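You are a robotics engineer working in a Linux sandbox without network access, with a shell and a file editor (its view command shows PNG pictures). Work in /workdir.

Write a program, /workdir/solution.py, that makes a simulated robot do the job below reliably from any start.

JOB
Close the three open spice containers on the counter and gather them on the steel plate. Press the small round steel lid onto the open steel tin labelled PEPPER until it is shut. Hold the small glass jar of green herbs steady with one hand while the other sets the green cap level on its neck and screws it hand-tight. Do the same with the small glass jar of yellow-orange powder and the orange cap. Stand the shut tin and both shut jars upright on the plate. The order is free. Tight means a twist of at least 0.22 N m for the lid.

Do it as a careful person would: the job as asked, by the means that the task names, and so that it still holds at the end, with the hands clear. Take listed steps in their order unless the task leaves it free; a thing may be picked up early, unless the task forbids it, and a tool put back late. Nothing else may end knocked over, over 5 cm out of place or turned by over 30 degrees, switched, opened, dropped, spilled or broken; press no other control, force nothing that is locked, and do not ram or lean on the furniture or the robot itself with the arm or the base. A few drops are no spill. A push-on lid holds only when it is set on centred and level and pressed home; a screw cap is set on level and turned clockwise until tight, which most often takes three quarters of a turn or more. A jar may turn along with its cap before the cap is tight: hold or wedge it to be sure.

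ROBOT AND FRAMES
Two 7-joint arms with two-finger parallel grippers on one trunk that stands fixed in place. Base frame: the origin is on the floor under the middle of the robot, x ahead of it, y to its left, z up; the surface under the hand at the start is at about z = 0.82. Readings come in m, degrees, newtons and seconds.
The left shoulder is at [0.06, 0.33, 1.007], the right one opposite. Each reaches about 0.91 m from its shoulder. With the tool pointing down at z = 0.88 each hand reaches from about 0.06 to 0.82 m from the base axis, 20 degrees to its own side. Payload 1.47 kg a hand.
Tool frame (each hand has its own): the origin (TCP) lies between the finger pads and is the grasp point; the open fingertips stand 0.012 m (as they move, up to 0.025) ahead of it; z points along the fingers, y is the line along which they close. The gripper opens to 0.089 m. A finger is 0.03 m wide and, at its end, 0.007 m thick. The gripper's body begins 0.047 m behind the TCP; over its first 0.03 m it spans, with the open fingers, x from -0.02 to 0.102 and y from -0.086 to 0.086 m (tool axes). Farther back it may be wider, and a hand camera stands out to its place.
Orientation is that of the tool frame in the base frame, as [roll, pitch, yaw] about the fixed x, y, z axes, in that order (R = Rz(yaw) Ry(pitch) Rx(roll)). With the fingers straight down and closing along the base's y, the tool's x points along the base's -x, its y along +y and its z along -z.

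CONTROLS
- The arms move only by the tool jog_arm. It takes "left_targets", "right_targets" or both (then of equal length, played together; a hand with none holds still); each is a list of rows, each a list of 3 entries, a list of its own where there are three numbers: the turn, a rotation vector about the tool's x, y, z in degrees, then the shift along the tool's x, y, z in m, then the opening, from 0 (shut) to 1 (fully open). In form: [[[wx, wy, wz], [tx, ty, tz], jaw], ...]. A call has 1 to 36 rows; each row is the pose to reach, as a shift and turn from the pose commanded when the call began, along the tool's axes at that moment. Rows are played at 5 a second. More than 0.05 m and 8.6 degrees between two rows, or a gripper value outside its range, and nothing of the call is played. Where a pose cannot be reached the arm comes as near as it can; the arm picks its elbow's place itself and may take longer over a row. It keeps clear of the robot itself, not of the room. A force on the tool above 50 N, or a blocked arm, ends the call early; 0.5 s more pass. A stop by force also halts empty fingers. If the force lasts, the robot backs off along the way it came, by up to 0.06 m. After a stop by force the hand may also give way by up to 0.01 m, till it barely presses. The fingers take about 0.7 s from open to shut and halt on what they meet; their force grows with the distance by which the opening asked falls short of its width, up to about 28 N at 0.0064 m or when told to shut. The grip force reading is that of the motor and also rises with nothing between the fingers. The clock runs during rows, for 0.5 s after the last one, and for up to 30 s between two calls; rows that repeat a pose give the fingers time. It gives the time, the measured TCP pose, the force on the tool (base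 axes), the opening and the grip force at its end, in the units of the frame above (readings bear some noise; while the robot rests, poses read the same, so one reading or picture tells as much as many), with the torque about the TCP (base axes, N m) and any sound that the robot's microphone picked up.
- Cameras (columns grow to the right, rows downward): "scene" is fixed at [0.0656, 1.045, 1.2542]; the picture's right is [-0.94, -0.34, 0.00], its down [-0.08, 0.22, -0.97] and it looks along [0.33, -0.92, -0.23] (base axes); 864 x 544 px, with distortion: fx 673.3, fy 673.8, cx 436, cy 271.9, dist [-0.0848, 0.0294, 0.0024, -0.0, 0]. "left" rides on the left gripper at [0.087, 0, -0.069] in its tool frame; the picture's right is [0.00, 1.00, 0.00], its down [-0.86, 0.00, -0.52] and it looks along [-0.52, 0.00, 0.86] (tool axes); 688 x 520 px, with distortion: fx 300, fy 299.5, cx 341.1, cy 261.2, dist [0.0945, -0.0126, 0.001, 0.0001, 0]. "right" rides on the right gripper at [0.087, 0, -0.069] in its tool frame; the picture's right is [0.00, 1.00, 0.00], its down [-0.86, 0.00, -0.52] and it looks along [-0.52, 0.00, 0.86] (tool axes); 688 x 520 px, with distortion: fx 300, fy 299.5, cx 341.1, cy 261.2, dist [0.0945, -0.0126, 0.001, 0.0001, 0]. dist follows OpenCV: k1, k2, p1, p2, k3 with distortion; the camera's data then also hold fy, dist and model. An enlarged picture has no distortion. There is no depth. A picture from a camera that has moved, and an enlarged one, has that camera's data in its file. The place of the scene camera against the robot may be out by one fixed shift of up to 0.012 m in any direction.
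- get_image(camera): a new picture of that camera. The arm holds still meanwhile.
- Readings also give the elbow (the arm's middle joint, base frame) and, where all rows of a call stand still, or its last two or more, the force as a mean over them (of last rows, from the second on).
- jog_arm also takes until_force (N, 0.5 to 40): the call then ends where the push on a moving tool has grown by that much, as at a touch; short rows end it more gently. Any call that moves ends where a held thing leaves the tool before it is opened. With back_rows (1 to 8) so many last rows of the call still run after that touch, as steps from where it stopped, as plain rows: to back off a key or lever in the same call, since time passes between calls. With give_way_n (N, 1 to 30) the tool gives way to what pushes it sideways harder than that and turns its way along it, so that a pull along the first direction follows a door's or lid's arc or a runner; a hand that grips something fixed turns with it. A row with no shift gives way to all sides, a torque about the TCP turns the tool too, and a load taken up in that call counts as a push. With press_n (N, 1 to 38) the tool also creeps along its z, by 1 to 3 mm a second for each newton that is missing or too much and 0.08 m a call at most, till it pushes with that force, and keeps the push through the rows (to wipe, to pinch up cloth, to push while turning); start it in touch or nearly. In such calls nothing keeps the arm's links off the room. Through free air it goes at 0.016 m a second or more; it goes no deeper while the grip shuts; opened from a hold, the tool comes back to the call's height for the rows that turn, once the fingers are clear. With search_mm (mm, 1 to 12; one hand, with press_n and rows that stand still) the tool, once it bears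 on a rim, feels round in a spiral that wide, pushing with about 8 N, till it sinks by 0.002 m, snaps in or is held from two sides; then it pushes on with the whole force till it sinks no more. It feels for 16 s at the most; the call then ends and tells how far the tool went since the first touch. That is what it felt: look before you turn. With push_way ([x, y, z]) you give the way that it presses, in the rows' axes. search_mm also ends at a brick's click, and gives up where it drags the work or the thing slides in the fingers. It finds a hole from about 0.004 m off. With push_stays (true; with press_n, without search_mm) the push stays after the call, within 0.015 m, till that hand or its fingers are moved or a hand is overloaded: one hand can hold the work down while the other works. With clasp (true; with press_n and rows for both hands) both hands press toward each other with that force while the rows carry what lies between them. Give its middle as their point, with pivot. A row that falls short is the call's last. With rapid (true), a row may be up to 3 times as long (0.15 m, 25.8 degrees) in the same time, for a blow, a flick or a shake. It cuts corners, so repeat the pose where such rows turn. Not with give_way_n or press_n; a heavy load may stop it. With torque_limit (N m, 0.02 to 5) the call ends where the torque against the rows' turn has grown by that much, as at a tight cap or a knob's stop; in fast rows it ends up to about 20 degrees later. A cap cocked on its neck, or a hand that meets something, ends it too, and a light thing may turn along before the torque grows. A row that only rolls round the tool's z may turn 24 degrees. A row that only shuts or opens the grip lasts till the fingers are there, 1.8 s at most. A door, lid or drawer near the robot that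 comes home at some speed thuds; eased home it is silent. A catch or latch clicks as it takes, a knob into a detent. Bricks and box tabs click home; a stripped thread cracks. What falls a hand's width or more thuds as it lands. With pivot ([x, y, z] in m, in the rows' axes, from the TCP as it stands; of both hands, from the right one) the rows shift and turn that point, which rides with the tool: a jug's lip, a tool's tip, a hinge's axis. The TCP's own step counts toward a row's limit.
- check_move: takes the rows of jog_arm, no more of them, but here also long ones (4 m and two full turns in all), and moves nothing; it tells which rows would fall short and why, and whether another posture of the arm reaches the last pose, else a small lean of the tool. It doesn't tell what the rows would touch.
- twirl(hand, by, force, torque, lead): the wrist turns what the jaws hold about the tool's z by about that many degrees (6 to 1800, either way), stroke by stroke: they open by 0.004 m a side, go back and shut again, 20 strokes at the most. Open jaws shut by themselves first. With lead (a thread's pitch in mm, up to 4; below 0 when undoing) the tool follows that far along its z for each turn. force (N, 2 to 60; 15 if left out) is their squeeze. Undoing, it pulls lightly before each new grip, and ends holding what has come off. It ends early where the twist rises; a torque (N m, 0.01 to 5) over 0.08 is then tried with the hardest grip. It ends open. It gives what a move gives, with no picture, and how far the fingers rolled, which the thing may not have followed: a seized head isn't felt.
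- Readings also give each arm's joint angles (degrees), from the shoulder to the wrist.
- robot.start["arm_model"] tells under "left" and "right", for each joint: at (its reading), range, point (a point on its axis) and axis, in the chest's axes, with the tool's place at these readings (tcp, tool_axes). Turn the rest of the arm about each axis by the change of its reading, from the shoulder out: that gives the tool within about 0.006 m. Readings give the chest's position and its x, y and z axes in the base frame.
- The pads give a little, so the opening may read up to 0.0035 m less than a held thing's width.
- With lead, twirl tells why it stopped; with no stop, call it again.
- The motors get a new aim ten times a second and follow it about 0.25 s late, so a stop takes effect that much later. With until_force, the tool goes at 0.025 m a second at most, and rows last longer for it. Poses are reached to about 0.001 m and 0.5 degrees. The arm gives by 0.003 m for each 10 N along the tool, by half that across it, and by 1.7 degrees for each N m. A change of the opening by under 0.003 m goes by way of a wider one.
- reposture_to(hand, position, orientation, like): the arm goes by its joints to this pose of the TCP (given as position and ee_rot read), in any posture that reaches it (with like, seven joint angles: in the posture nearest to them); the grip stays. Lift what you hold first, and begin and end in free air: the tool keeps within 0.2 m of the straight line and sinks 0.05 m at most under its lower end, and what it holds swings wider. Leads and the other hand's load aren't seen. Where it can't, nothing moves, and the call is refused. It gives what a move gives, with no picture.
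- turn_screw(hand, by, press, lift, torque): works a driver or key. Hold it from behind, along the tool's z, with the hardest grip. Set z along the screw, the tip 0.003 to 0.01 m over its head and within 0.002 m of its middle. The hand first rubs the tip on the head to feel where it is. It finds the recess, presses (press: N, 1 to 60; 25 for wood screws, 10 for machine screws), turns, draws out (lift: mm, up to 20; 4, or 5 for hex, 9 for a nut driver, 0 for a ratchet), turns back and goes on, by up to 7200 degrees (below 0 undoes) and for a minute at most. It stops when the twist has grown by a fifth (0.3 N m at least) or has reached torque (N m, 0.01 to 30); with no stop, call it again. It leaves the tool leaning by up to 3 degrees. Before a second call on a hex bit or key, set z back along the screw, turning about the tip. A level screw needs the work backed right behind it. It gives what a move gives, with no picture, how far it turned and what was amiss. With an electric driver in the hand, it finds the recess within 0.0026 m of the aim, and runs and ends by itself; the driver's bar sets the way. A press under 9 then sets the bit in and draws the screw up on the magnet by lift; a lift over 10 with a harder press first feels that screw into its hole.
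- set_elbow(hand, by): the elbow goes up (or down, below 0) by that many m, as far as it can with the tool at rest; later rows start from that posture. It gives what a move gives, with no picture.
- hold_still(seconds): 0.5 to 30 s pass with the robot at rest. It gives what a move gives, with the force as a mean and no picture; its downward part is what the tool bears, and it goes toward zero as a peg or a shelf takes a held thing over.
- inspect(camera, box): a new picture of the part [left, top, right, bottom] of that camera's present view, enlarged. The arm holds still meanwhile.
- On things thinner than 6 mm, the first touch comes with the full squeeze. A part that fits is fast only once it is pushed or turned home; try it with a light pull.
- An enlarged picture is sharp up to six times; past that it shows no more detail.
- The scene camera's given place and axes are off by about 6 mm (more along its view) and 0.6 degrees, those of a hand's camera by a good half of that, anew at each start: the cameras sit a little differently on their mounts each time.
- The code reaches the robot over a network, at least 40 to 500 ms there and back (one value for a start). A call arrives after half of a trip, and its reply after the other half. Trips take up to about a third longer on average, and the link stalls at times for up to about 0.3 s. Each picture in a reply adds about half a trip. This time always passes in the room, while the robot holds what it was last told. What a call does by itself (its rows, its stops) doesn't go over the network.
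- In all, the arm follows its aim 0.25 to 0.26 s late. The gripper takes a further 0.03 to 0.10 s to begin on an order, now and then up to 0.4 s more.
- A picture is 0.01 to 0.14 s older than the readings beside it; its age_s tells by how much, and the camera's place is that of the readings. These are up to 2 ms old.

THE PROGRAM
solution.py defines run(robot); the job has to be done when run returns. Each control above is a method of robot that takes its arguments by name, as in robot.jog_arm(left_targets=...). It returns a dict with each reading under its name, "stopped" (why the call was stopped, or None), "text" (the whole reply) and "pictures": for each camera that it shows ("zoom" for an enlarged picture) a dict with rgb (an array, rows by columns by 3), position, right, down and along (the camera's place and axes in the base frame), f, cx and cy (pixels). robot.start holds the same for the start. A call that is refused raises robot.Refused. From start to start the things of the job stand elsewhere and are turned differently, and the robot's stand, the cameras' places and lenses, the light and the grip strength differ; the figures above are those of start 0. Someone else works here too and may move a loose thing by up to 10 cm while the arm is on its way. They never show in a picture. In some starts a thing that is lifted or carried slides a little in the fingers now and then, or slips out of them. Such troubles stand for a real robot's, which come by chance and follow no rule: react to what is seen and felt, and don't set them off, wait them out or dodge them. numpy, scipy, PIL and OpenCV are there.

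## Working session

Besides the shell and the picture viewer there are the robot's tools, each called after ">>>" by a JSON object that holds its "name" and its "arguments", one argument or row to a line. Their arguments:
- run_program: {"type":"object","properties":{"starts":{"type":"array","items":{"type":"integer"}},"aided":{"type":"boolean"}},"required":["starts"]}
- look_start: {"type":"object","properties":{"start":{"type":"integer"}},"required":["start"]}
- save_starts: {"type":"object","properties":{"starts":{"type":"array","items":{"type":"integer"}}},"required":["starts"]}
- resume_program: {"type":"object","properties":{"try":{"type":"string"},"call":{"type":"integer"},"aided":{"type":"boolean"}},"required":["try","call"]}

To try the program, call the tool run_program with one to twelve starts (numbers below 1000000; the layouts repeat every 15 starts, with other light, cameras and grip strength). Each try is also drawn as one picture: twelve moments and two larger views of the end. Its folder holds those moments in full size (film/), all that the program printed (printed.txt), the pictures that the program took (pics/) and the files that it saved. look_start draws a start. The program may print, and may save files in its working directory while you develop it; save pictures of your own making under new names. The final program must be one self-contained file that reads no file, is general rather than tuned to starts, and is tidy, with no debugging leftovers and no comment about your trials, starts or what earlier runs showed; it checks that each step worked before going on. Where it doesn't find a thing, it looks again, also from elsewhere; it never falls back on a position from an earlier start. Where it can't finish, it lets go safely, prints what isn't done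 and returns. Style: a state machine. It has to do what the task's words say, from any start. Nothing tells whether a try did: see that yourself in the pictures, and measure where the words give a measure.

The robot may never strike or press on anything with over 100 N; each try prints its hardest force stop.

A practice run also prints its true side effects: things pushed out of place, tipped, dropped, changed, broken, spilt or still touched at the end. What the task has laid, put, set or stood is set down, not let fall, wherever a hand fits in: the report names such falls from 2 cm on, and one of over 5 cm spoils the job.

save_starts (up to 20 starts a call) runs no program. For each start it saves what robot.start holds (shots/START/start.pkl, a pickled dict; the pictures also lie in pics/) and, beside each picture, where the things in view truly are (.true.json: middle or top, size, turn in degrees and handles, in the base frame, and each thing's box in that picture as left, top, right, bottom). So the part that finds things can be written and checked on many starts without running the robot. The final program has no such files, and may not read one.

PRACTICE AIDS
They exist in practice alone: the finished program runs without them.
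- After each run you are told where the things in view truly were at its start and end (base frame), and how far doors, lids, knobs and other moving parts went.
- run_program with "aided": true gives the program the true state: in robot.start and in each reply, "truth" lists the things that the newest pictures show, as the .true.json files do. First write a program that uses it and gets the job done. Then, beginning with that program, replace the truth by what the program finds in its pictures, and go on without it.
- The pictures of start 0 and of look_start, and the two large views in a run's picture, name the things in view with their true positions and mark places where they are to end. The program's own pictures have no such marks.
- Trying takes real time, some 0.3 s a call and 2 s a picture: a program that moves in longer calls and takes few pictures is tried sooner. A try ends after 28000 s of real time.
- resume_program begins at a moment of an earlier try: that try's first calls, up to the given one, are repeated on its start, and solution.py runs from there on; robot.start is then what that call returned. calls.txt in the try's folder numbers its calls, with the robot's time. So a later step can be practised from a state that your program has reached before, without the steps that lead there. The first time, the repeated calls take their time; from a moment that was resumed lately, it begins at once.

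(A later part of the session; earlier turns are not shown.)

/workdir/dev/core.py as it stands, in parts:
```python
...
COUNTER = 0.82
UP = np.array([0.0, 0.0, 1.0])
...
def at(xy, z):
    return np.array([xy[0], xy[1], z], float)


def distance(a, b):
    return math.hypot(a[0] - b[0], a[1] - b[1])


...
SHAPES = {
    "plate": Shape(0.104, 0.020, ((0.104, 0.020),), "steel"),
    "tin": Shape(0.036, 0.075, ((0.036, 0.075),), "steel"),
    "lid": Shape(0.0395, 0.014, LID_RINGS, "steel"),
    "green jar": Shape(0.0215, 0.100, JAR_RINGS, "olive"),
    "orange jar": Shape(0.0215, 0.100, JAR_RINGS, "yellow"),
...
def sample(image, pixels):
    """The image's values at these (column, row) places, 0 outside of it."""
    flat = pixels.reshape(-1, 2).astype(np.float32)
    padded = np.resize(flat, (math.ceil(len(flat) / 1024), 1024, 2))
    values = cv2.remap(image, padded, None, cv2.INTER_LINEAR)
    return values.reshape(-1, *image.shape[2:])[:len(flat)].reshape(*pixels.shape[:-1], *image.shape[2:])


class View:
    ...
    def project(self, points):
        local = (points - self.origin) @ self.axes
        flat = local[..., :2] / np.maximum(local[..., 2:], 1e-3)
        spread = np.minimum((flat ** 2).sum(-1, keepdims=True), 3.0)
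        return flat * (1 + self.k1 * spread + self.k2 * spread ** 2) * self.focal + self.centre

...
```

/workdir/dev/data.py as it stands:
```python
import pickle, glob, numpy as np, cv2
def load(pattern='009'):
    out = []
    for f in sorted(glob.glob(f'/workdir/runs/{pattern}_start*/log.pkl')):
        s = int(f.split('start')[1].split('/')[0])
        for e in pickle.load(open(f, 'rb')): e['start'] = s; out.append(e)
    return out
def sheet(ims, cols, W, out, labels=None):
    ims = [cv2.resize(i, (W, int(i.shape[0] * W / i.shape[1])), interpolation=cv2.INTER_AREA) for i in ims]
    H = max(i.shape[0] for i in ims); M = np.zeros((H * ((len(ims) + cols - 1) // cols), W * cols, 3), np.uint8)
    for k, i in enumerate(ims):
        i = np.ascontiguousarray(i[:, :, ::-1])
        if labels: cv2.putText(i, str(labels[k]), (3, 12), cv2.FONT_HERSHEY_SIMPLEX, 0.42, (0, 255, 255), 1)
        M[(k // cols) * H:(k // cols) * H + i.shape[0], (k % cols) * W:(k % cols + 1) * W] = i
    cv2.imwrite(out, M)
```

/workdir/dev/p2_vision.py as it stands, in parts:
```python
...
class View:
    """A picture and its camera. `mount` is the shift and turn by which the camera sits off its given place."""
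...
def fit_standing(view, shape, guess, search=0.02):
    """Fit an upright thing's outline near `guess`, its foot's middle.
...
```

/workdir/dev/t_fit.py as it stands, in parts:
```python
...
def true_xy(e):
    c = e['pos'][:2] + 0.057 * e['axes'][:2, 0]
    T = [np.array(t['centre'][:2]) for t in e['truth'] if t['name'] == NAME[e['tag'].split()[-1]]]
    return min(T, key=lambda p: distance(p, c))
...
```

View /workdir/pics/m.png

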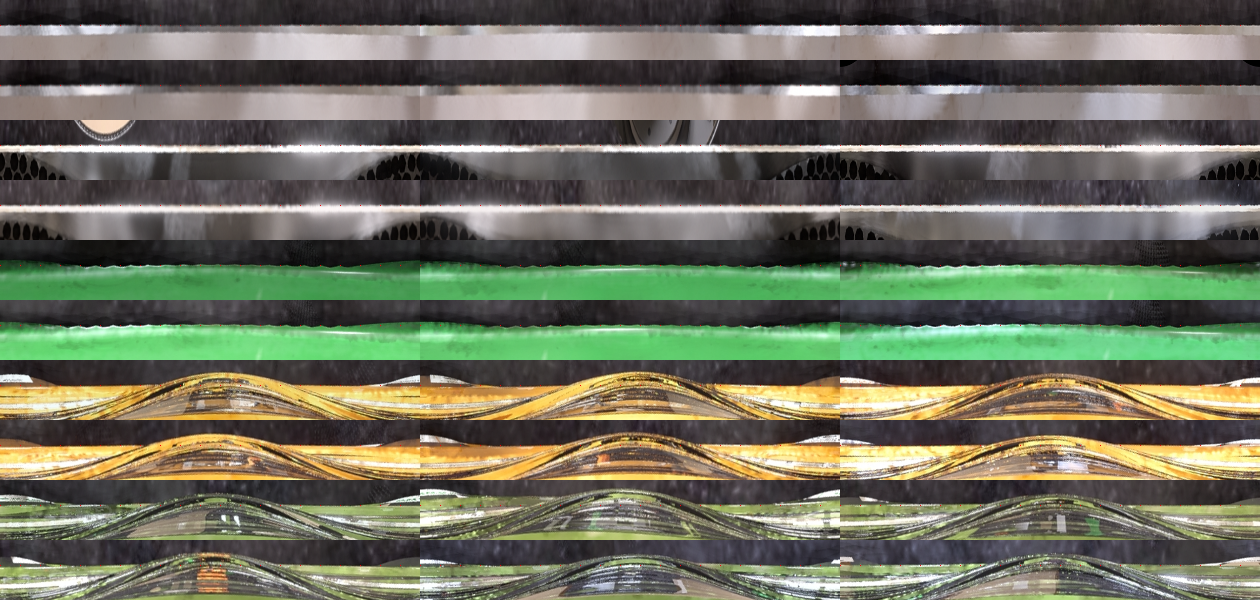

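```bash
cd /workdir/dev && cat > t_cal.py <<'EOF'
from t_fit import *
np.set_printoptions(precision=2, suppress=True, linewidth=200)
groups = {}
for e in D:
    if e['tag'] in ('survey', 'plate'): continue
    v = View(e['pic']); sh = SHAPES[e['tag']]; t = at(true_xy(e), COUNTER)
    foot, q, _ = fit_standing(v, sh, t + [0.008, -0.006, 0])
    h = sh.rings[min(1, len(sh.rings) - 1)][1]
    top = foot + h * UP; hit = v.origin + (top - v.origin) * (COUNTER + h - v.origin[2]) / (top[2] - v.origin[2])
    groups.setdefault((e['start'], e['side']), {}).setdefault(e['tag'], []).append((e['axes'][:2, :2], (hit - t)[:2] * 1000, (foot - t)[2] * 1000, q))
for k, G in groups.items():
    s = ''
    for tag, L in G.items():
        if len(L) < 2: continue
        x = np.linalg.solve(np.vstack([np.hstack([l[0], np.eye(2)]) for l in L]), np.concatenate([l[1] for l in L]))
        s += f' | {tag[0]}{tag.split()[-1]} b {x[0]:.1f} {x[1]:.1f} w {x[2]:.1f} {x[3]:.1f} z {np.mean([l[2] for l in L]):.0f}'
    print(k[0], k[1][0], s)
EOF
python3 t_cal.py
```

```text
15 l  | llid b -4.6 -0.6 w 0.4 -0.2 z -3 | ttin b -4.6 -0.4 w 0.2 -0.0 z 1
15 r  | ojar b -2.0 -4.2 w -0.1 0.0 z 4 | ocap b -2.0 -4.1 w 0.1 0.2 z 3 | gcap b -2.0 -3.9 w -0.3 0.1 z 1
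16 l  | llid b -0.6 1.3 w 0.5 -0.3 z -5 | ttin b -0.7 1.3 w 0.2 -0.2 z -2
16 r  | ojar b 1.9 -4.2 w 0.6 -0.0 z 9 | ocap b 2.1 -4.3 w 0.6 -0.3 z 9 | gcap b 2.1 -4.2 w 0.6 -0.3 z 7 | gjar b 1.8 -4.8 w 0.8 0.0 z 3
17 l  | llid b 4.2 0.2 w -0.2 -0.0 z 0 | ttin b 4.0 0.5 w -0.3 -0.0 z 4
17 r  | ojar b -3.2 0.3 w -0.7 -0.2 z -6 | ocap b -3.1 0.4 w -0.5 0.3 z -6 | gcap b -3.0 0.5 w -0.6 -0.0 z -9 | gjar b -3.2 0.5 w -1.0 -0.2 z -7
18 l  | llid b 0.9 -1.2 w 0.5 -0.2 z -3 | ttin b 0.7 -1.2 w 0.4 -0.4 z 0
18 r  | ojar b -0.1 -0.2 w 0.4 0.3 z 6 | ocap b 0.2 -0.2 w 0.3 0.3 z 5 | gcap b 0.1 -0.2 w 0.3 0.3 z 3 | gjar b -0.2 -0.1 w 0.3 0.4 z 4
19 l  | llid b 5.2 -0.0 w 0.1 -0.0 z -6 | ttin b 5.0 0.1 w 0.2 0.1 z -2
19 r  | ojar b 1.1 -1.1 w -0.2 -0.1 z 6 | ocap b 1.5 -1.1 w -0.2 0.1 z 5 | gcap b 1.6 -1.2 w -0.2 -0.0 z 3 | gjar b 1.3 -1.3 w -0.0 -0.2 z 4
20 l  | llid b -5.3 2.1 w 0.3 -0.6 z -5 | ttin b -5.2 2.2 w 0.1 -0.6 z -2
20 r  | ojar b 5.5 0.7 w 0.3 -0.2 z 9 | ocap b 5.5 0.6 w 0.5 -0.3 z 9 | gcap b 5.8 0.7 w 0.1 -0.3 z 7 | gjar b 5.7 0.5 w 0.1 -0.4 z 8
21 l  | llid b 0.6 -1.7 w 0.7 -0.1 z 2 | ttin b 0.5 -1.7 w 0.4 -0.2 z 5
21 r  | ojar b -0.3 1.7 w -0.1 -0.5 z 9 | ocap b -0.3 1.7 w 0.3 -0.3 z 8 | gcap b -0.1 1.7 w -0.0 -0.3 z 7 | gjar b -0.2 1.4 w 0.3 -0.6 z 8
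22 l  | llid b 2.5 -0.2 w 0.2 -0.3 z -5 | ttin b 2.5 -0.3 w 0.2 -0.1 z -2
22 r  | ojar b 2.9 -0.6 w -0.1 -0.4 z 1 | ocap b 2.9 -0.8 w 0.3 -0.4 z -1 | gcap b 3.0 -0.8 w 0.2 -0.5 z -2 | gjar b 2.7 -0.5 w 0.1 -0.4 z -1
```

>>> {"name": "save_starts", "arguments": {
  "starts": [100,101,102,103,104,105,106,107,108,109,110,111,112,113,114,115,116,117,118,119]
}}

```text
shots/100: start.pkl, pics/000_scene.true.json, pics/000_right.true.json, pics/000_left.true.json
shots/101: start.pkl, pics/000_scene.true.json, pics/000_right.true.json, pics/000_left.true.json
shots/102: start.pkl, pics/000_scene.true.json, pics/000_right.true.json, pics/000_left.true.json
shots/103: start.pkl, pics/000_scene.true.json, pics/000_right.true.json, pics/000_left.true.json
shots/104: start.pkl, pics/000_scene.true.json, pics/000_right.true.json, pics/000_left.true.json
shots/105: start.pkl, pics/000_scene.true.json, pics/000_right.true.json, pics/000_left.true.json
shots/106: start.pkl, pics/000_scene.true.json, pics/000_right.true.json, pics/000_left.true.json
shots/107: start.pkl, pics/000_scene.true.json, pics/000_right.true.json, pics/000_left.true.json
shots/108: start.pkl, pics/000_scene.true.json, pics/000_right.true.json, pics/000_left.true.json
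shots/109: start.pkl, pics/000_scene.true.json, pics/000_right.true.json, pics/000_left.true.json
shots/110: start.pkl, pics/000_scene.true.json, pics/000_right.true.json, pics/000_left.true.json
shots/111: start.pkl, pics/000_scene.true.json, pics/000_right.true.json, pics/000_left.true.json
shots/112: start.pkl, pics/000_scene.true.json, pics/000_right.true.json, pics/000_left.true.json
shots/113: start.pkl, pics/000_scene.true.json, pics/000_right.true.json, pics/000_left.true.json
shots/114: start.pkl, pics/000_scene.true.json, pics/000_right.true.json, pics/000_left.true.json
shots/115: start.pkl, pics/000_scene.true.json, pics/000_right.true.json, pics/000_left.true.json
shots/116: start.pkl, pics/000_scene.true.json, pics/000_right.true.json, pics/000_left.true.json
shots/117: start.pkl, pics/000_scene.true.json, pics/000_right.true.json, pics/000_left.true.json
shots/118: start.pkl, pics/000_scene.true.json, pics/000_right.true.json, pics/000_left.true.json
shots/119: start.pkl, pics/000_scene.true.json, pics/000_right.true.json, pics/000_left.true.json
```

```bash
cd /workdir/dev && python3 -c "
from data import *
D=[e for e in load() if e['tag']=='survey']
sheet([e['pic']['rgb'][60:440] for e in D[4:6]+D[10:12]],2,688,'/workdir/pics/m.png')
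"
```

```text
(no output)
```

View /workdir/pics/m.png

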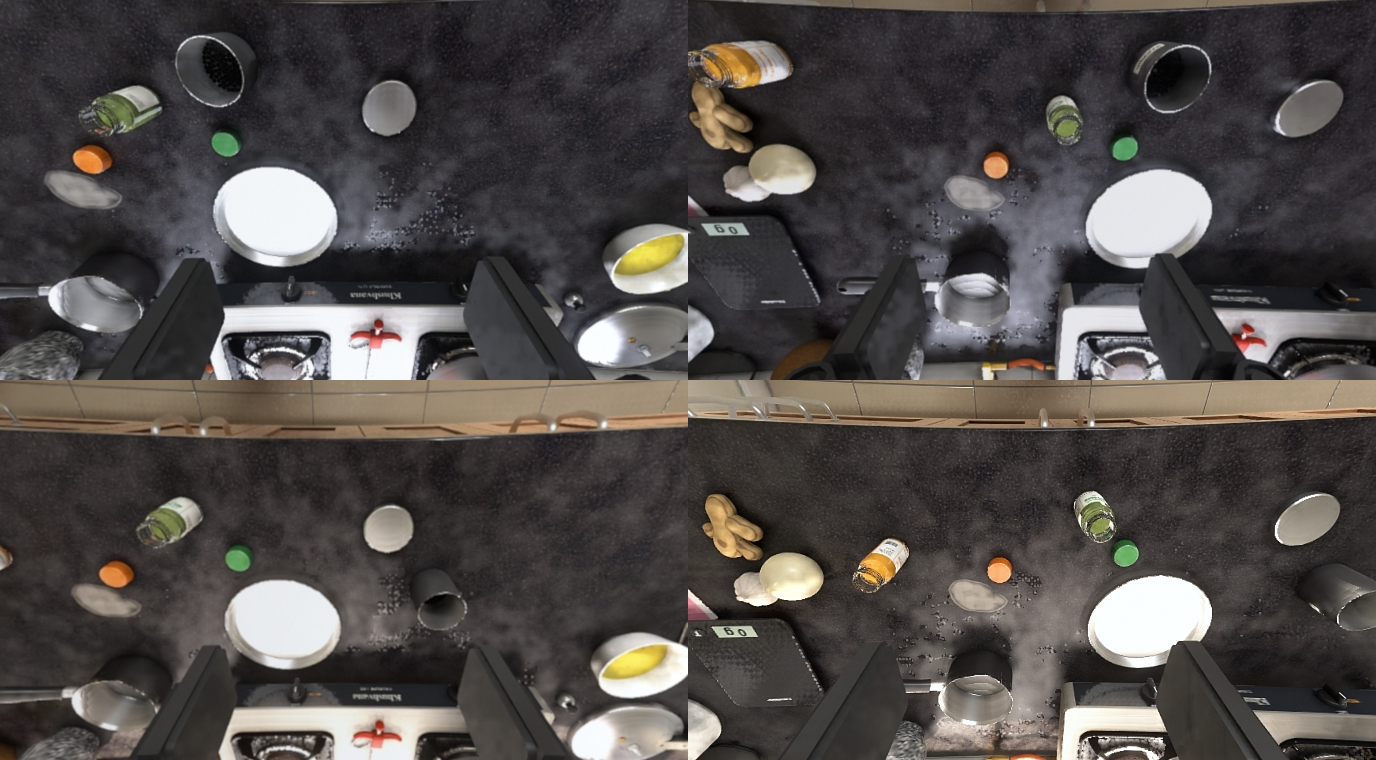

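```bash
cd /workdir/dev && cat > wide.py <<'EOF'
from core import *
from data import *
import json
def layouts():
    L = {}
    for s in range(15):
        d = {}
        for ss in [s] + [k for k in range(100, 120) if k % 15 == s]:
            for c in ('scene', 'left', 'right'):
                for t in json.load(open(f'/workdir/shots/{ss}/pics/000_{c}.true.json'))['things']:
                    d.setdefault(t['name'], set()).add(tuple(t['centre'][:2]))
        caps = sorted(d['lid'], key=lambda p: -p[1]); jars = sorted(d['spice jar'], key=lambda p: -p[1])
        L[s] = {'plate': list(d['steel dinner plate'])[0], 'tin': list(d['pepper tin'])[0], 'lid': list(d['pepper tin lid'])[0], 'green jar': jars[0], 'orange jar': jars[1], 'green cap': caps[0], 'orange cap': caps[1]}
    return L
L = layouts()
def sets():
    out = []
    for s in list(range(15)) + list(range(100, 120)):
        st = pickle.load(open(f'/workdir/shots/{s}/start.pkl', 'rb'))
        out.append((s, [st['pictures']['left'], st['pictures']['right']]))
    D = [e for e in load() if e['tag'] == 'survey']
    for k in range(0, len(D), 2): out.append((D[k]['start'], [D[k]['pic'], D[k + 1]['pic']]))
    return out
if __name__ == '__main__':
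    S = {}
    for s, pics in sets():
        T = dict(L[s % 15]); g = np.array(T['green cap']); T['ginger'] = g + (-0.04, -0.57); T['onion'] = g + (0.03, -0.51)
        for p in pics:
            v = View(p); hsv = cv2.cvtColor(v.rgb / 255, cv2.COLOR_RGB2HSV)
            for n, z in [('green cap', 0.014), ('orange cap', 0.014), ('green jar', 0.062), ('orange jar', 0.062), ('ginger', 0.02), ('onion', 0.04), ('lid', 0.013)]:
                P = at(T[n], COUNTER + z) + np.array([[a, b, 0] for a in (-.007, 0, .007) for b in (-.007, 0, .007)])
                px = v.project(P)
                if px[:, 0].min() < 5 or px[:, 0].max() > 680 or px[:, 1].max() > 315: continue
                S.setdefault(n, []).append(np.median(sample(hsv, px), 0))
    np.set_printoptions(precision=2, suppress=True)
    for n, a in S.items(): print(n.ljust(11), len(a), *np.percentile(a, [0, 5, 50, 95, 100], axis=0).T)
EOF
python3 wide.py
```

```text
green cap   83 [104.02 111.34 122.82 135.52 139.92] [0.28 0.33 0.41 0.48 0.54] [0.52 0.59 0.7  0.87 0.96]
orange cap  72 [22.01 24.37 27.42 44.39 76.58] [0.21 0.3  0.54 0.71 0.74] [0.39 0.82 0.98 1.   1.  ]
green jar   71 [57.13 60.74 68.52 78.34 82.03] [0.25 0.32 0.39 0.46 0.5 ] [0.43 0.48 0.57 0.72 0.87]
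lid         68 [  0.41  11.43  29.54 149.93 232.49] [0.   0.01 0.1  0.17 0.19] [0.42 0.49 0.77 1.   1.  ]
orange jar  39 [34.36 34.66 37.95 47.03 50.33] [0.49 0.53 0.65 0.74 0.8 ] [0.58 0.75 0.94 1.   1.  ]
ginger      33 [32.27 33.05 34.98 37.89 38.33] [0.37 0.38 0.45 0.51 0.52] [0.69 0.7  0.81 0.99 1.  ]
onion       33 [15.47 39.1  47.53 58.87 60.  ] [0.   0.08 0.19 0.25 0.32] [0.68 0.8  0.95 1.   1.  ]
```

```bash
cd /workdir/dev && cat > p2b_survey.py <<'EOF'

# ---------------------------------------------------------------- finding things in wide views

def ramp(values, low, high):
    return np.clip((values - low) / (high - low), 0.0, 1.0)


def arc(inner, outer, z, first=0.0, last=345.0, count=24):
    """Pairs of points on either side of a ring's edge: away from the camera, across, and up."""
    angles = np.radians(np.linspace(first, last, count))
    rays = np.column_stack([np.cos(angles), np.sin(angles), np.zeros(count)])
    return np.stack([inner * rays + z * UP, outer * rays + z * UP], 1)


def flanks(inner, outer, heights):
    return np.concatenate([arc(inner, outer, z, 90.0, 270.0, 2) for z in heights])


def probes(name, slack):
    """Groups of (mask, point pairs); on the thing the mask is high at each first point and low at the second."""
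    shape = SHAPES[name]
    radius, z = shape.rings[0]
    if name == "tin":
        return [("ridge", arc(radius - 0.0006, radius + slack + 0.003, z)),
                ("ridge", arc(radius - 0.0006, radius - slack - 0.004, z))]
    if shape.colour == "steel":
        return [("steel", arc(radius - slack, radius + slack, z))]
    if name.endswith("cap"):
        return [(shape.colour, np.concatenate([arc(0.014, 0.023 + slack, 0.016, -90.0, 90.0, 7),
                                               arc(0.012, 0.023 + slack, 0.002, 90.0, 270.0, 7)]))]
    wide = 0.024 + slack
    return [(shape.colour, np.concatenate([flanks(0.011, wide, (0.054, 0.061, 0.068)), flanks(0.003, wide, (0.058, 0.066))])),
            (shape.colour + " or label", np.concatenate([flanks(0.012, wide, (0.022, 0.036)),
                                                         arc(0.012, wide, 0.008, 90.0, 270.0, 7)]))]


class WideView(View):
    """A hand camera's whole picture, with masks for the colours of the things."""

    HUES = {"green": (98.0, 155.0, 0.22), "olive": (56.0, 92.0, 0.22), "orange": (14.0, 46.0, 0.34), "yellow": (31.0, 56.0, 0.50)}

    def __init__(self, picture, mount):
        super().__init__(picture, mount)
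        hue, saturation, value = np.moveaxis(cv2.cvtColor(self.rgb / 255.0, cv2.COLOR_RGB2HSV), -1, 0)
        label = ramp(value, 0.5, 0.7) * ramp(saturation, 0.35, 0.25)
        self.masks = {"steel": np.log(self.rgb.min(-1) + 20.0) / 0.7}
        self.masks["ridge"] = 2.0 * self.masks["steel"]
        for colour, (first, last, least) in self.HUES.items():
            self.masks[colour] = (ramp(hue, first - 4, first + 4) * ramp(hue, last + 4, last - 4)
                                  * ramp(saturation, least - 0.08, least + 0.08) * ramp(value, 0.15, 0.3))
            self.masks[colour + " or label"] = np.maximum(self.masks[colour], label)
        self.masks = {key: mask.astype(np.float32) for key, mask in self.masks.items()}
        self.clear = np.ones(hue.shape, np.float32)
        rows, columns = hue.shape
        for side in (-1, 1):
            finger = np.array([(108, 50), (180, 50), (345, 200), (345, 260), (108, 260)]) * (side, 1) + self.centre
            cv2.fillPoly(self.clear, [finger.astype(np.int32)], 0.0)
        cv2.rectangle(self.clear, (0, 0), (columns - 1, rows - 1), 0.0, 4)

    def likeness(self, name, feet, slack):
        """How much the picture looks like this thing standing at each of these places, and how much of it would show."""
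        away = (feet - self.origin) * (1.0, 1.0, 0.0) + (1e-6, 0.0, 0.0)
        away /= np.linalg.norm(away, axis=1, keepdims=True)
        frames = np.stack([away, np.cross(UP, away), np.broadcast_to(UP, away.shape)], 1)
        scores, shown = [], []
        for key, pairs in probes(name, slack):
            pixels = self.project(feet[:, None] + pairs.reshape(-1, 3) @ frames).reshape(len(feet), -1, 2, 2)
            mask, seen = self.masks[key], sample(self.clear, pixels[:, :, 0])
            peaks = cv2.dilate(mask, np.ones((3, 3) if slack > 0.003 else (2, 2), np.uint8)) if key == "ridge" else mask
            contrast = np.clip(sample(peaks, pixels[:, :, 0]) - sample(mask, pixels[:, :, 1]), -0.5, 1.0)
            scores.append(np.maximum((contrast * seen).sum(1) / (seen.sum(1) + 0.5), 0.0))
            shown.append(seen.mean(1))
        return np.prod(scores, 0) ** (1.0 / len(scores)), np.mean(shown, 0) ** 2


def candidates(views, name, floor=COUNTER):
    """The likeliest places of a thing within the robot's reach, as (score, xy), best first."""
    grid = np.stack(np.meshgrid(np.arange(0.24, 0.82, 0.005), np.arange(-0.64, 0.56, 0.005), [floor]), -1).reshape(-1, 3)
    nearby = np.stack(np.meshgrid(*[np.linspace(-0.0075, 0.0075, 11)] * 2, [0.0]), -1).reshape(-1, 3)

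    def pooled(results):
        scores, shown = np.array(results).transpose(1, 0, 2)
        return (scores * shown).sum(0) / (shown.sum(0) + 0.15)

    rough = pooled([view.likeness(name, grid, 0.005) for view in views])
    found = []
    for _ in range(8):
        peak = grid[rough.argmax()]
        rough[np.linalg.norm(grid - peak, axis=1) < 0.025] = -1.0
        results = [view.likeness(name, peak + nearby, 0.0025) for view in views]
        bests = [(score * shown).argmax() for score, shown in results]
        weights = np.array([score[k] * shown[k] for k, (score, shown) in zip(bests, results)]) + 1e-6
        score = pooled([(score[[k]], shown[[k]]) for k, (score, shown) in zip(bests, results)])[0]
        found.append((score, (peak + weights @ nearby[bests] / weights.sum())[:2]))
    return sorted(found, key=lambda candidate: -candidate[0])

EOF
cat p1_motion.py p2_vision.py p2b_survey.py > core.py; cat > t_wide.py <<'EOF'
from wide import *
import time, sys
R = {}
t0 = time.time()
for s, pics in sets():
    V = [WideView(p, np.zeros(6)) for p in pics]
    for n in (sys.argv[1:] or SHAPES):
        C = candidates(V, n); t = L[s % 15][n]
        good = [c for c in C if distance(c[1], t) < 0.02]; bad = [c for c in C if distance(c[1], t) >= 0.045] or [(0, np.zeros(2))]
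        R.setdefault(n, []).append((good[0][0] if good else 0, bad[0][0], distance(good[0][1], t) if good else 0, s, np.round(bad[0][1] - L[s % 15]['green cap'], 2).tolist()))
print(time.time() - t0)
for n, r in R.items():
    a = np.array([x[:3] for x in r])
    print(n, 'true', np.percentile(a[:, 0], [0, 10, 50]).round(2), 'false', np.percentile(a[:, 1], [50, 90, 100]).round(2), 'err', np.percentile(a[:, 2], [50, 100]).round(4))
    print('    ', [(x[3], round(float(x[0]), 2), round(float(x[1]), 2), x[4]) for x in sorted(r, key=lambda x: x[0] - x[1])[:4]])
EOF
python3 t_wide.py
```

```text
69.86204123497009
plate true [0.46 0.67 0.82] false [0.25 0.28 0.31] err [0.0048 0.0106]
     [(110, 0.46, 0.27, [-0.01, -0.57]), (13, 0.62, 0.28, [-0.01, -0.55]), (103, 0.63, 0.29, [-0.01, -0.58]), (107, 0.62, 0.24, [-0.17, -0.56])]
tin true [0.   0.54 0.77] false [0.38 0.45 0.48] err [0.0029 0.0117]
     [(103, 0.0, 0.38, [-0.14, -0.26]), (110, 0.0, 0.38, [0.08, 0.39]), (13, 0.33, 0.35, [0.26, 0.24]), (5, 0.5, 0.38, [0.0, -0.35])]
lid true [0.54 0.85 0.87] false [0.51 0.54 0.57] err [0.0039 0.0101]
     [(7, 0.54, 0.49, [0.04, -0.52]), (14, 0.78, 0.53, [0.03, -0.52]), (109, 0.78, 0.51, [0.03, -0.51]), (2, 0.87, 0.57, [0.03, -0.52])]
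green jar true [0.51 0.73 0.85] false [0.06 0.17 0.42] err [0.0055 0.013 ]
     [(106, 0.83, 0.42, [-0.04, -0.35]), (108, 0.51, 0.06, [-0.01, -0.13]), (14, 0.7, 0.15, [-0.08, -0.2]), (100, 0.83, 0.28, [-0.11, -0.34])]
orange jar true [0.   0.64 0.8 ] false [0.12 0.18 0.26] err [0.0057 0.0146]
     [(113, 0.0, 0.17, [0.05, -0.34]), (8, 0.0, 0.16, [0.05, -0.35]), (110, 0.43, 0.06, [-0.06, -0.54]), (106, 0.52, 0.14, [-0.01, -0.41])]
green cap true [0.65 0.84 0.9 ] false [0.02 0.06 0.1 ] err [0.0034 0.0115]
     [(110, 0.65, 0.01, [-0.09, -0.08]), (2, 0.77, 0.02, [-0.05, -0.09]), (3, 0.77, 0.0, [-0.32, -0.68]), (115, 0.89, 0.1, [0.02, 0.11])]
orange cap true [0.61 0.72 0.85] false [0.57 0.64 0.67] err [0.0048 0.0106]
     [(112, 0.61, 0.56, [-0.01, -0.38]), (2, 0.67, 0.62, [-0.1, -0.52]), (22, 0.62, 0.55, [-0.03, -0.38]), (0, 0.71, 0.64, [-0.2, -0.45])]
```

```bash
cd /workdir && ls -la . dev && cat dev/p1_motion.py
```

```text
.:
total 44
drwxr-xr-x  7 agent agent  4096 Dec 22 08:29 .
drwxr-xr-x 22 root  root   4096 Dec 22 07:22 ..
drwxr-xr-x  2 agent agent  4096 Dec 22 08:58 dev
drwxr-xr-x  2 agent agent  4096 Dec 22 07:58 pics
drwxr-xr-x 17 agent agent  4096 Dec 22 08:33 runs
drwxr-xr-x 37 agent agent  4096 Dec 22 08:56 shots
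-rw-r--r--  1 agent agent 10274 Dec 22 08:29 solution.py
drwxr-xr-x  3 agent agent  4096 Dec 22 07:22 start0

dev:
total 116
drwxr-xr-x 2 agent agent  4096 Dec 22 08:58 .
drwxr-xr-x 7 agent agent  4096 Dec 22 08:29 ..
-rw-r--r-- 1 agent agent 19575 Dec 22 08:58 core.py
-rw-r--r-- 1 agent agent   864 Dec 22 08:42 data.py
-rw-r--r-- 1 agent agent  1024 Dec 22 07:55 e1.py
-rw-r--r-- 1 agent agent  1401 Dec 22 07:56 e2.py
-rw-r--r-- 1 agent agent  1932 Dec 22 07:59 e3.py
-rw-r--r-- 1 agent agent  1071 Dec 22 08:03 e4.py
-rw-r--r-- 1 agent agent  1242 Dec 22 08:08 e5.py
-rw-r--r-- 1 agent agent  2150 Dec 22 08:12 e6.py
-rw-r--r-- 1 agent agent  1733 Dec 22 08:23 e7.py
-rw-r--r-- 1 agent agent  2190 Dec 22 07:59 kin.py
-rw-r--r-- 1 agent agent  3194 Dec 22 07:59 lib0.py
-rw-r--r-- 1 agent agent   652 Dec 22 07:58 mont.py
-rw-r--r-- 1 agent agent  7935 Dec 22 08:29 p1_motion.py
-rw-r--r-- 1 agent agent  6168 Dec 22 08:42 p2_vision.py
-rw-r--r-- 1 agent agent  5472 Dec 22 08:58 p2b_survey.py
-rw-r--r-- 1 agent agent   977 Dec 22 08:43 t_cal.py
-rw-r--r-- 1 agent agent  1589 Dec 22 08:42 t_fit.py
-rw-r--r-- 1 agent agent   915 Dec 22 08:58 t_wide.py
-rw-r--r-- 1 agent agent  2339 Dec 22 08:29 tour.py
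-rw-r--r-- 1 agent agent  2080 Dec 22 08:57 wide.py
"""Close the pepper tin and the two spice jars, and stand all three on the steel plate."""
import math
from dataclasses import dataclass

import cv2
import numpy as np
from scipy.optimize import least_squares, minimize
from scipy.spatial import ConvexHull
from scipy.spatial.transform import Rotation

COUNTER = 0.82
UP = np.array([0.0, 0.0, 1.0])
SHOULDER = {"left": np.array([0.06, 0.33, 1.007]), "right": np.array([0.06, -0.33, 1.007])}
OUTWARD = {"left": 1.0, "right": -1.0}
FULL_OPENING = 0.089


class Trouble(Exception):
    """A step did not work out."""


# ---------------------------------------------------------------- geometry

def wrap(degrees):
    return (degrees + 180.0) % 360.0 - 180.0


def heading(degrees):
    return np.array([math.cos(math.radians(degrees)), math.sin(math.radians(degrees))])


def bearing(vector):
    return math.degrees(math.atan2(vector[1], vector[0]))


def at(xy, z):
    return np.array([xy[0], xy[1], z], float)


def distance(a, b):
    return math.hypot(a[0] - b[0], a[1] - b[1])


def tool_axes(azimuth, dip):
    """Axes of a hand whose fingers point `dip` degrees below the horizon toward `azimuth`.

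    The fingers close level. The camera is on top, or toward the azimuth if they point straight down.
    """
    ahead, sin, cos = at(heading(azimuth), 0.0), math.sin(math.radians(dip)), math.cos(math.radians(dip))
    x, z = sin * ahead + cos * UP, cos * ahead - sin * UP
    return np.column_stack([x, np.cross(z, x), z])


def radial(side, xy):
    """Azimuth from a shoulder to a place."""
    return bearing(np.asarray(xy)[:2] - SHOULDER[side][:2])


def tip_length(opening):
    """How far the fingertips stand ahead of the TCP; the fingers swing on links."""
    return math.sqrt(0.0547 ** 2 - (opening / 2 - 0.0095) ** 2) - 0.030


def reaches(side, position, azimuth, dip=90.0):
    """Whether a hand that points about down gets to this pose with some reach and wrist roll to spare."""
    wrist = position - 0.247 * tool_axes(azimuth, dip)[:, 2] - SHOULDER[side]
    out = math.hypot(wrist[0], wrist[1]) - 0.076
    roll = abs(wrap(azimuth - radial(side, position)))
    return out > 0.15 and math.hypot(out, wrist[2]) < 0.632 and roll <= (150.0 if dip == 90.0 else 60.0)


# ---------------------------------------------------------------- arms

class Link:
    """The robot and its latest readings."""

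    def __init__(self, robot):
        self.robot = robot
        self.readings = robot.start

    def call(self, control, **arguments):
        try:
            reply = getattr(self.robot, control)(**arguments)
        except self.robot.Refused as refusal:
            raise Trouble(f"{control} was refused: {refusal}") from refusal
        if "left_position" in reply:
            self.readings = reply
        return reply


class Arm:
    """One arm, moved by poses in the base frame: position, azimuth and dip."""

    def __init__(self, link, side):
        self.link, self.side = link, side
        self.opening = FULL_OPENING
        self.resync()

    def read(self, name):
        return self.link.readings[f"{self.side}_{name}"]

    @property
    def position(self):
        return np.array(self.read("position"))

    @property
    def axes(self):
        return Rotation.from_euler("xyz", self.read("ee_rot"), degrees=True).as_matrix()

    def resync(self):
        """Take the measured pose for the commanded one."""
        self.aim, self.aim_axes = self.position, self.axes
        self.azimuth = bearing(self.aim_axes[:, 1]) + 90.0
        fingers = self.aim_axes[:, 2]
        self.dip = math.degrees(math.atan2(-fingers[2], fingers[:2] @ heading(self.azimuth)))

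    def play(self, poses, **options):
        """Play (position, axes) poses as the rows of one call."""
        rows = [[Rotation.from_matrix(self.aim_axes.T @ axes).as_rotvec(degrees=True).tolist(),
                 (self.aim_axes.T @ (position - self.aim)).tolist(),
                 self.opening / FULL_OPENING] for position, axes in poses]
        return self.link.call("jog_arm", **{f"{self.side}_targets": rows}, **options)

    def unwound(self, position, azimuth):
        """The value of this azimuth that the wrist gets to without running into its stop."""
        roll = OUTWARD[self.side] * self.read("joint angles")[6]
        now = roll + wrap(self.azimuth - radial(self.side, self.aim) - roll)
        swing = wrap(radial(self.side, position) - radial(self.side, self.aim))
        return self.azimuth + swing + wrap(azimuth - radial(self.side, position)) - now

    def move(self, position=None, azimuth=None, dip=None, step=0.04, turn=8.0, rest=0, **options):
        """Go straight to a pose. Gives the reply; a stop ends the move where it is."""
        position = self.aim if position is None else np.array(position, float)
        dip = self.dip if dip is None else dip
        if azimuth is None:
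            azimuth = self.azimuth
        elif dip > 45.0:
            azimuth = self.unwound(position, azimuth)
        else:
            azimuth = self.azimuth + wrap(azimuth - self.azimuth)
        first = np.array([*self.aim, self.azimuth, self.dip])
        change = np.array([*position, azimuth, dip]) - first
        count = max(1, math.ceil(np.linalg.norm(change[:3]) / step), math.ceil(math.hypot(*change[3:]) / turn))
        way = [first + change * min(1.0, k / count) for k in range(1, count + rest + 1)]
        calls = max(math.ceil(len(way) / 36), math.ceil(abs(change[3]) / 160.0), 1)
        for part in np.array_split(way, calls):
            poses = [(row[:3], tool_axes(*row[3:])) for row in part]
            reply = self.play(poses, **options)
            (self.aim, self.aim_axes), (self.azimuth, self.dip) = poses[-1], part[-1][3:]
            if reply["stopped"] or "press_n" in options or self.off_aim():
                self.resync()
                break
        return reply

    def off_aim(self):
        turn = Rotation.from_matrix(self.aim_axes.T @ self.axes).magnitude()
        return np.linalg.norm(self.position - self.aim) > 0.005 or math.degrees(turn) > 3.0

    def go(self, position=None, azimuth=None, dip=None, **options):
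        """A move that has to arrive."""
        goal = self.aim if position is None else np.array(position, float)
        reply = self.move(goal, azimuth, dip, **options)
        turned = azimuth is None or abs(wrap(azimuth - self.azimuth)) < 3.0
        if reply["stopped"] or np.linalg.norm(self.position - goal) > 0.005 or not turned:
            raise Trouble(f"the {self.side} hand did not arrive: {reply['stopped'] or 'it fell short'}")

    def settle(self, position, azimuth, dip=90.0, within=0.0003):
        """Go to a pose and correct what friction in the joints leaves over."""
        self.go(position, azimuth, dip, step=0.01, rest=1)
        goal, axes = self.aim, self.aim_axes
        for _ in range(4):
            if distance(self.position, goal) < within:
                break
            self.aim, self.aim_axes = self.position, self.axes
            self.play([(goal, axes)] * 2)
            self.aim, self.aim_axes = goal, axes

    def set_opening(self, opening):
        """Open or shut the fingers; gives the width that they then read."""
        self.opening = min(opening, FULL_OPENING)
        self.play([(self.aim, self.aim_axes)])
        return self.read("gripper_width")

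    def repose(self, position, azimuth, dip, like):
        """Change to another posture by the joints, in free air."""
        angles = Rotation.from_matrix(tool_axes(azimuth, dip)).as_euler("xyz", degrees=True)
        reply = self.link.call("reposture_to", hand=self.side, position=list(map(float, position)),
                               orientation=angles.tolist(), like=list(map(float, like)))
        self.resync()
        if reply["stopped"] or np.linalg.norm(self.position - position) > 0.01:
            raise Trouble(f"the {self.side} arm did not get into its posture")
```

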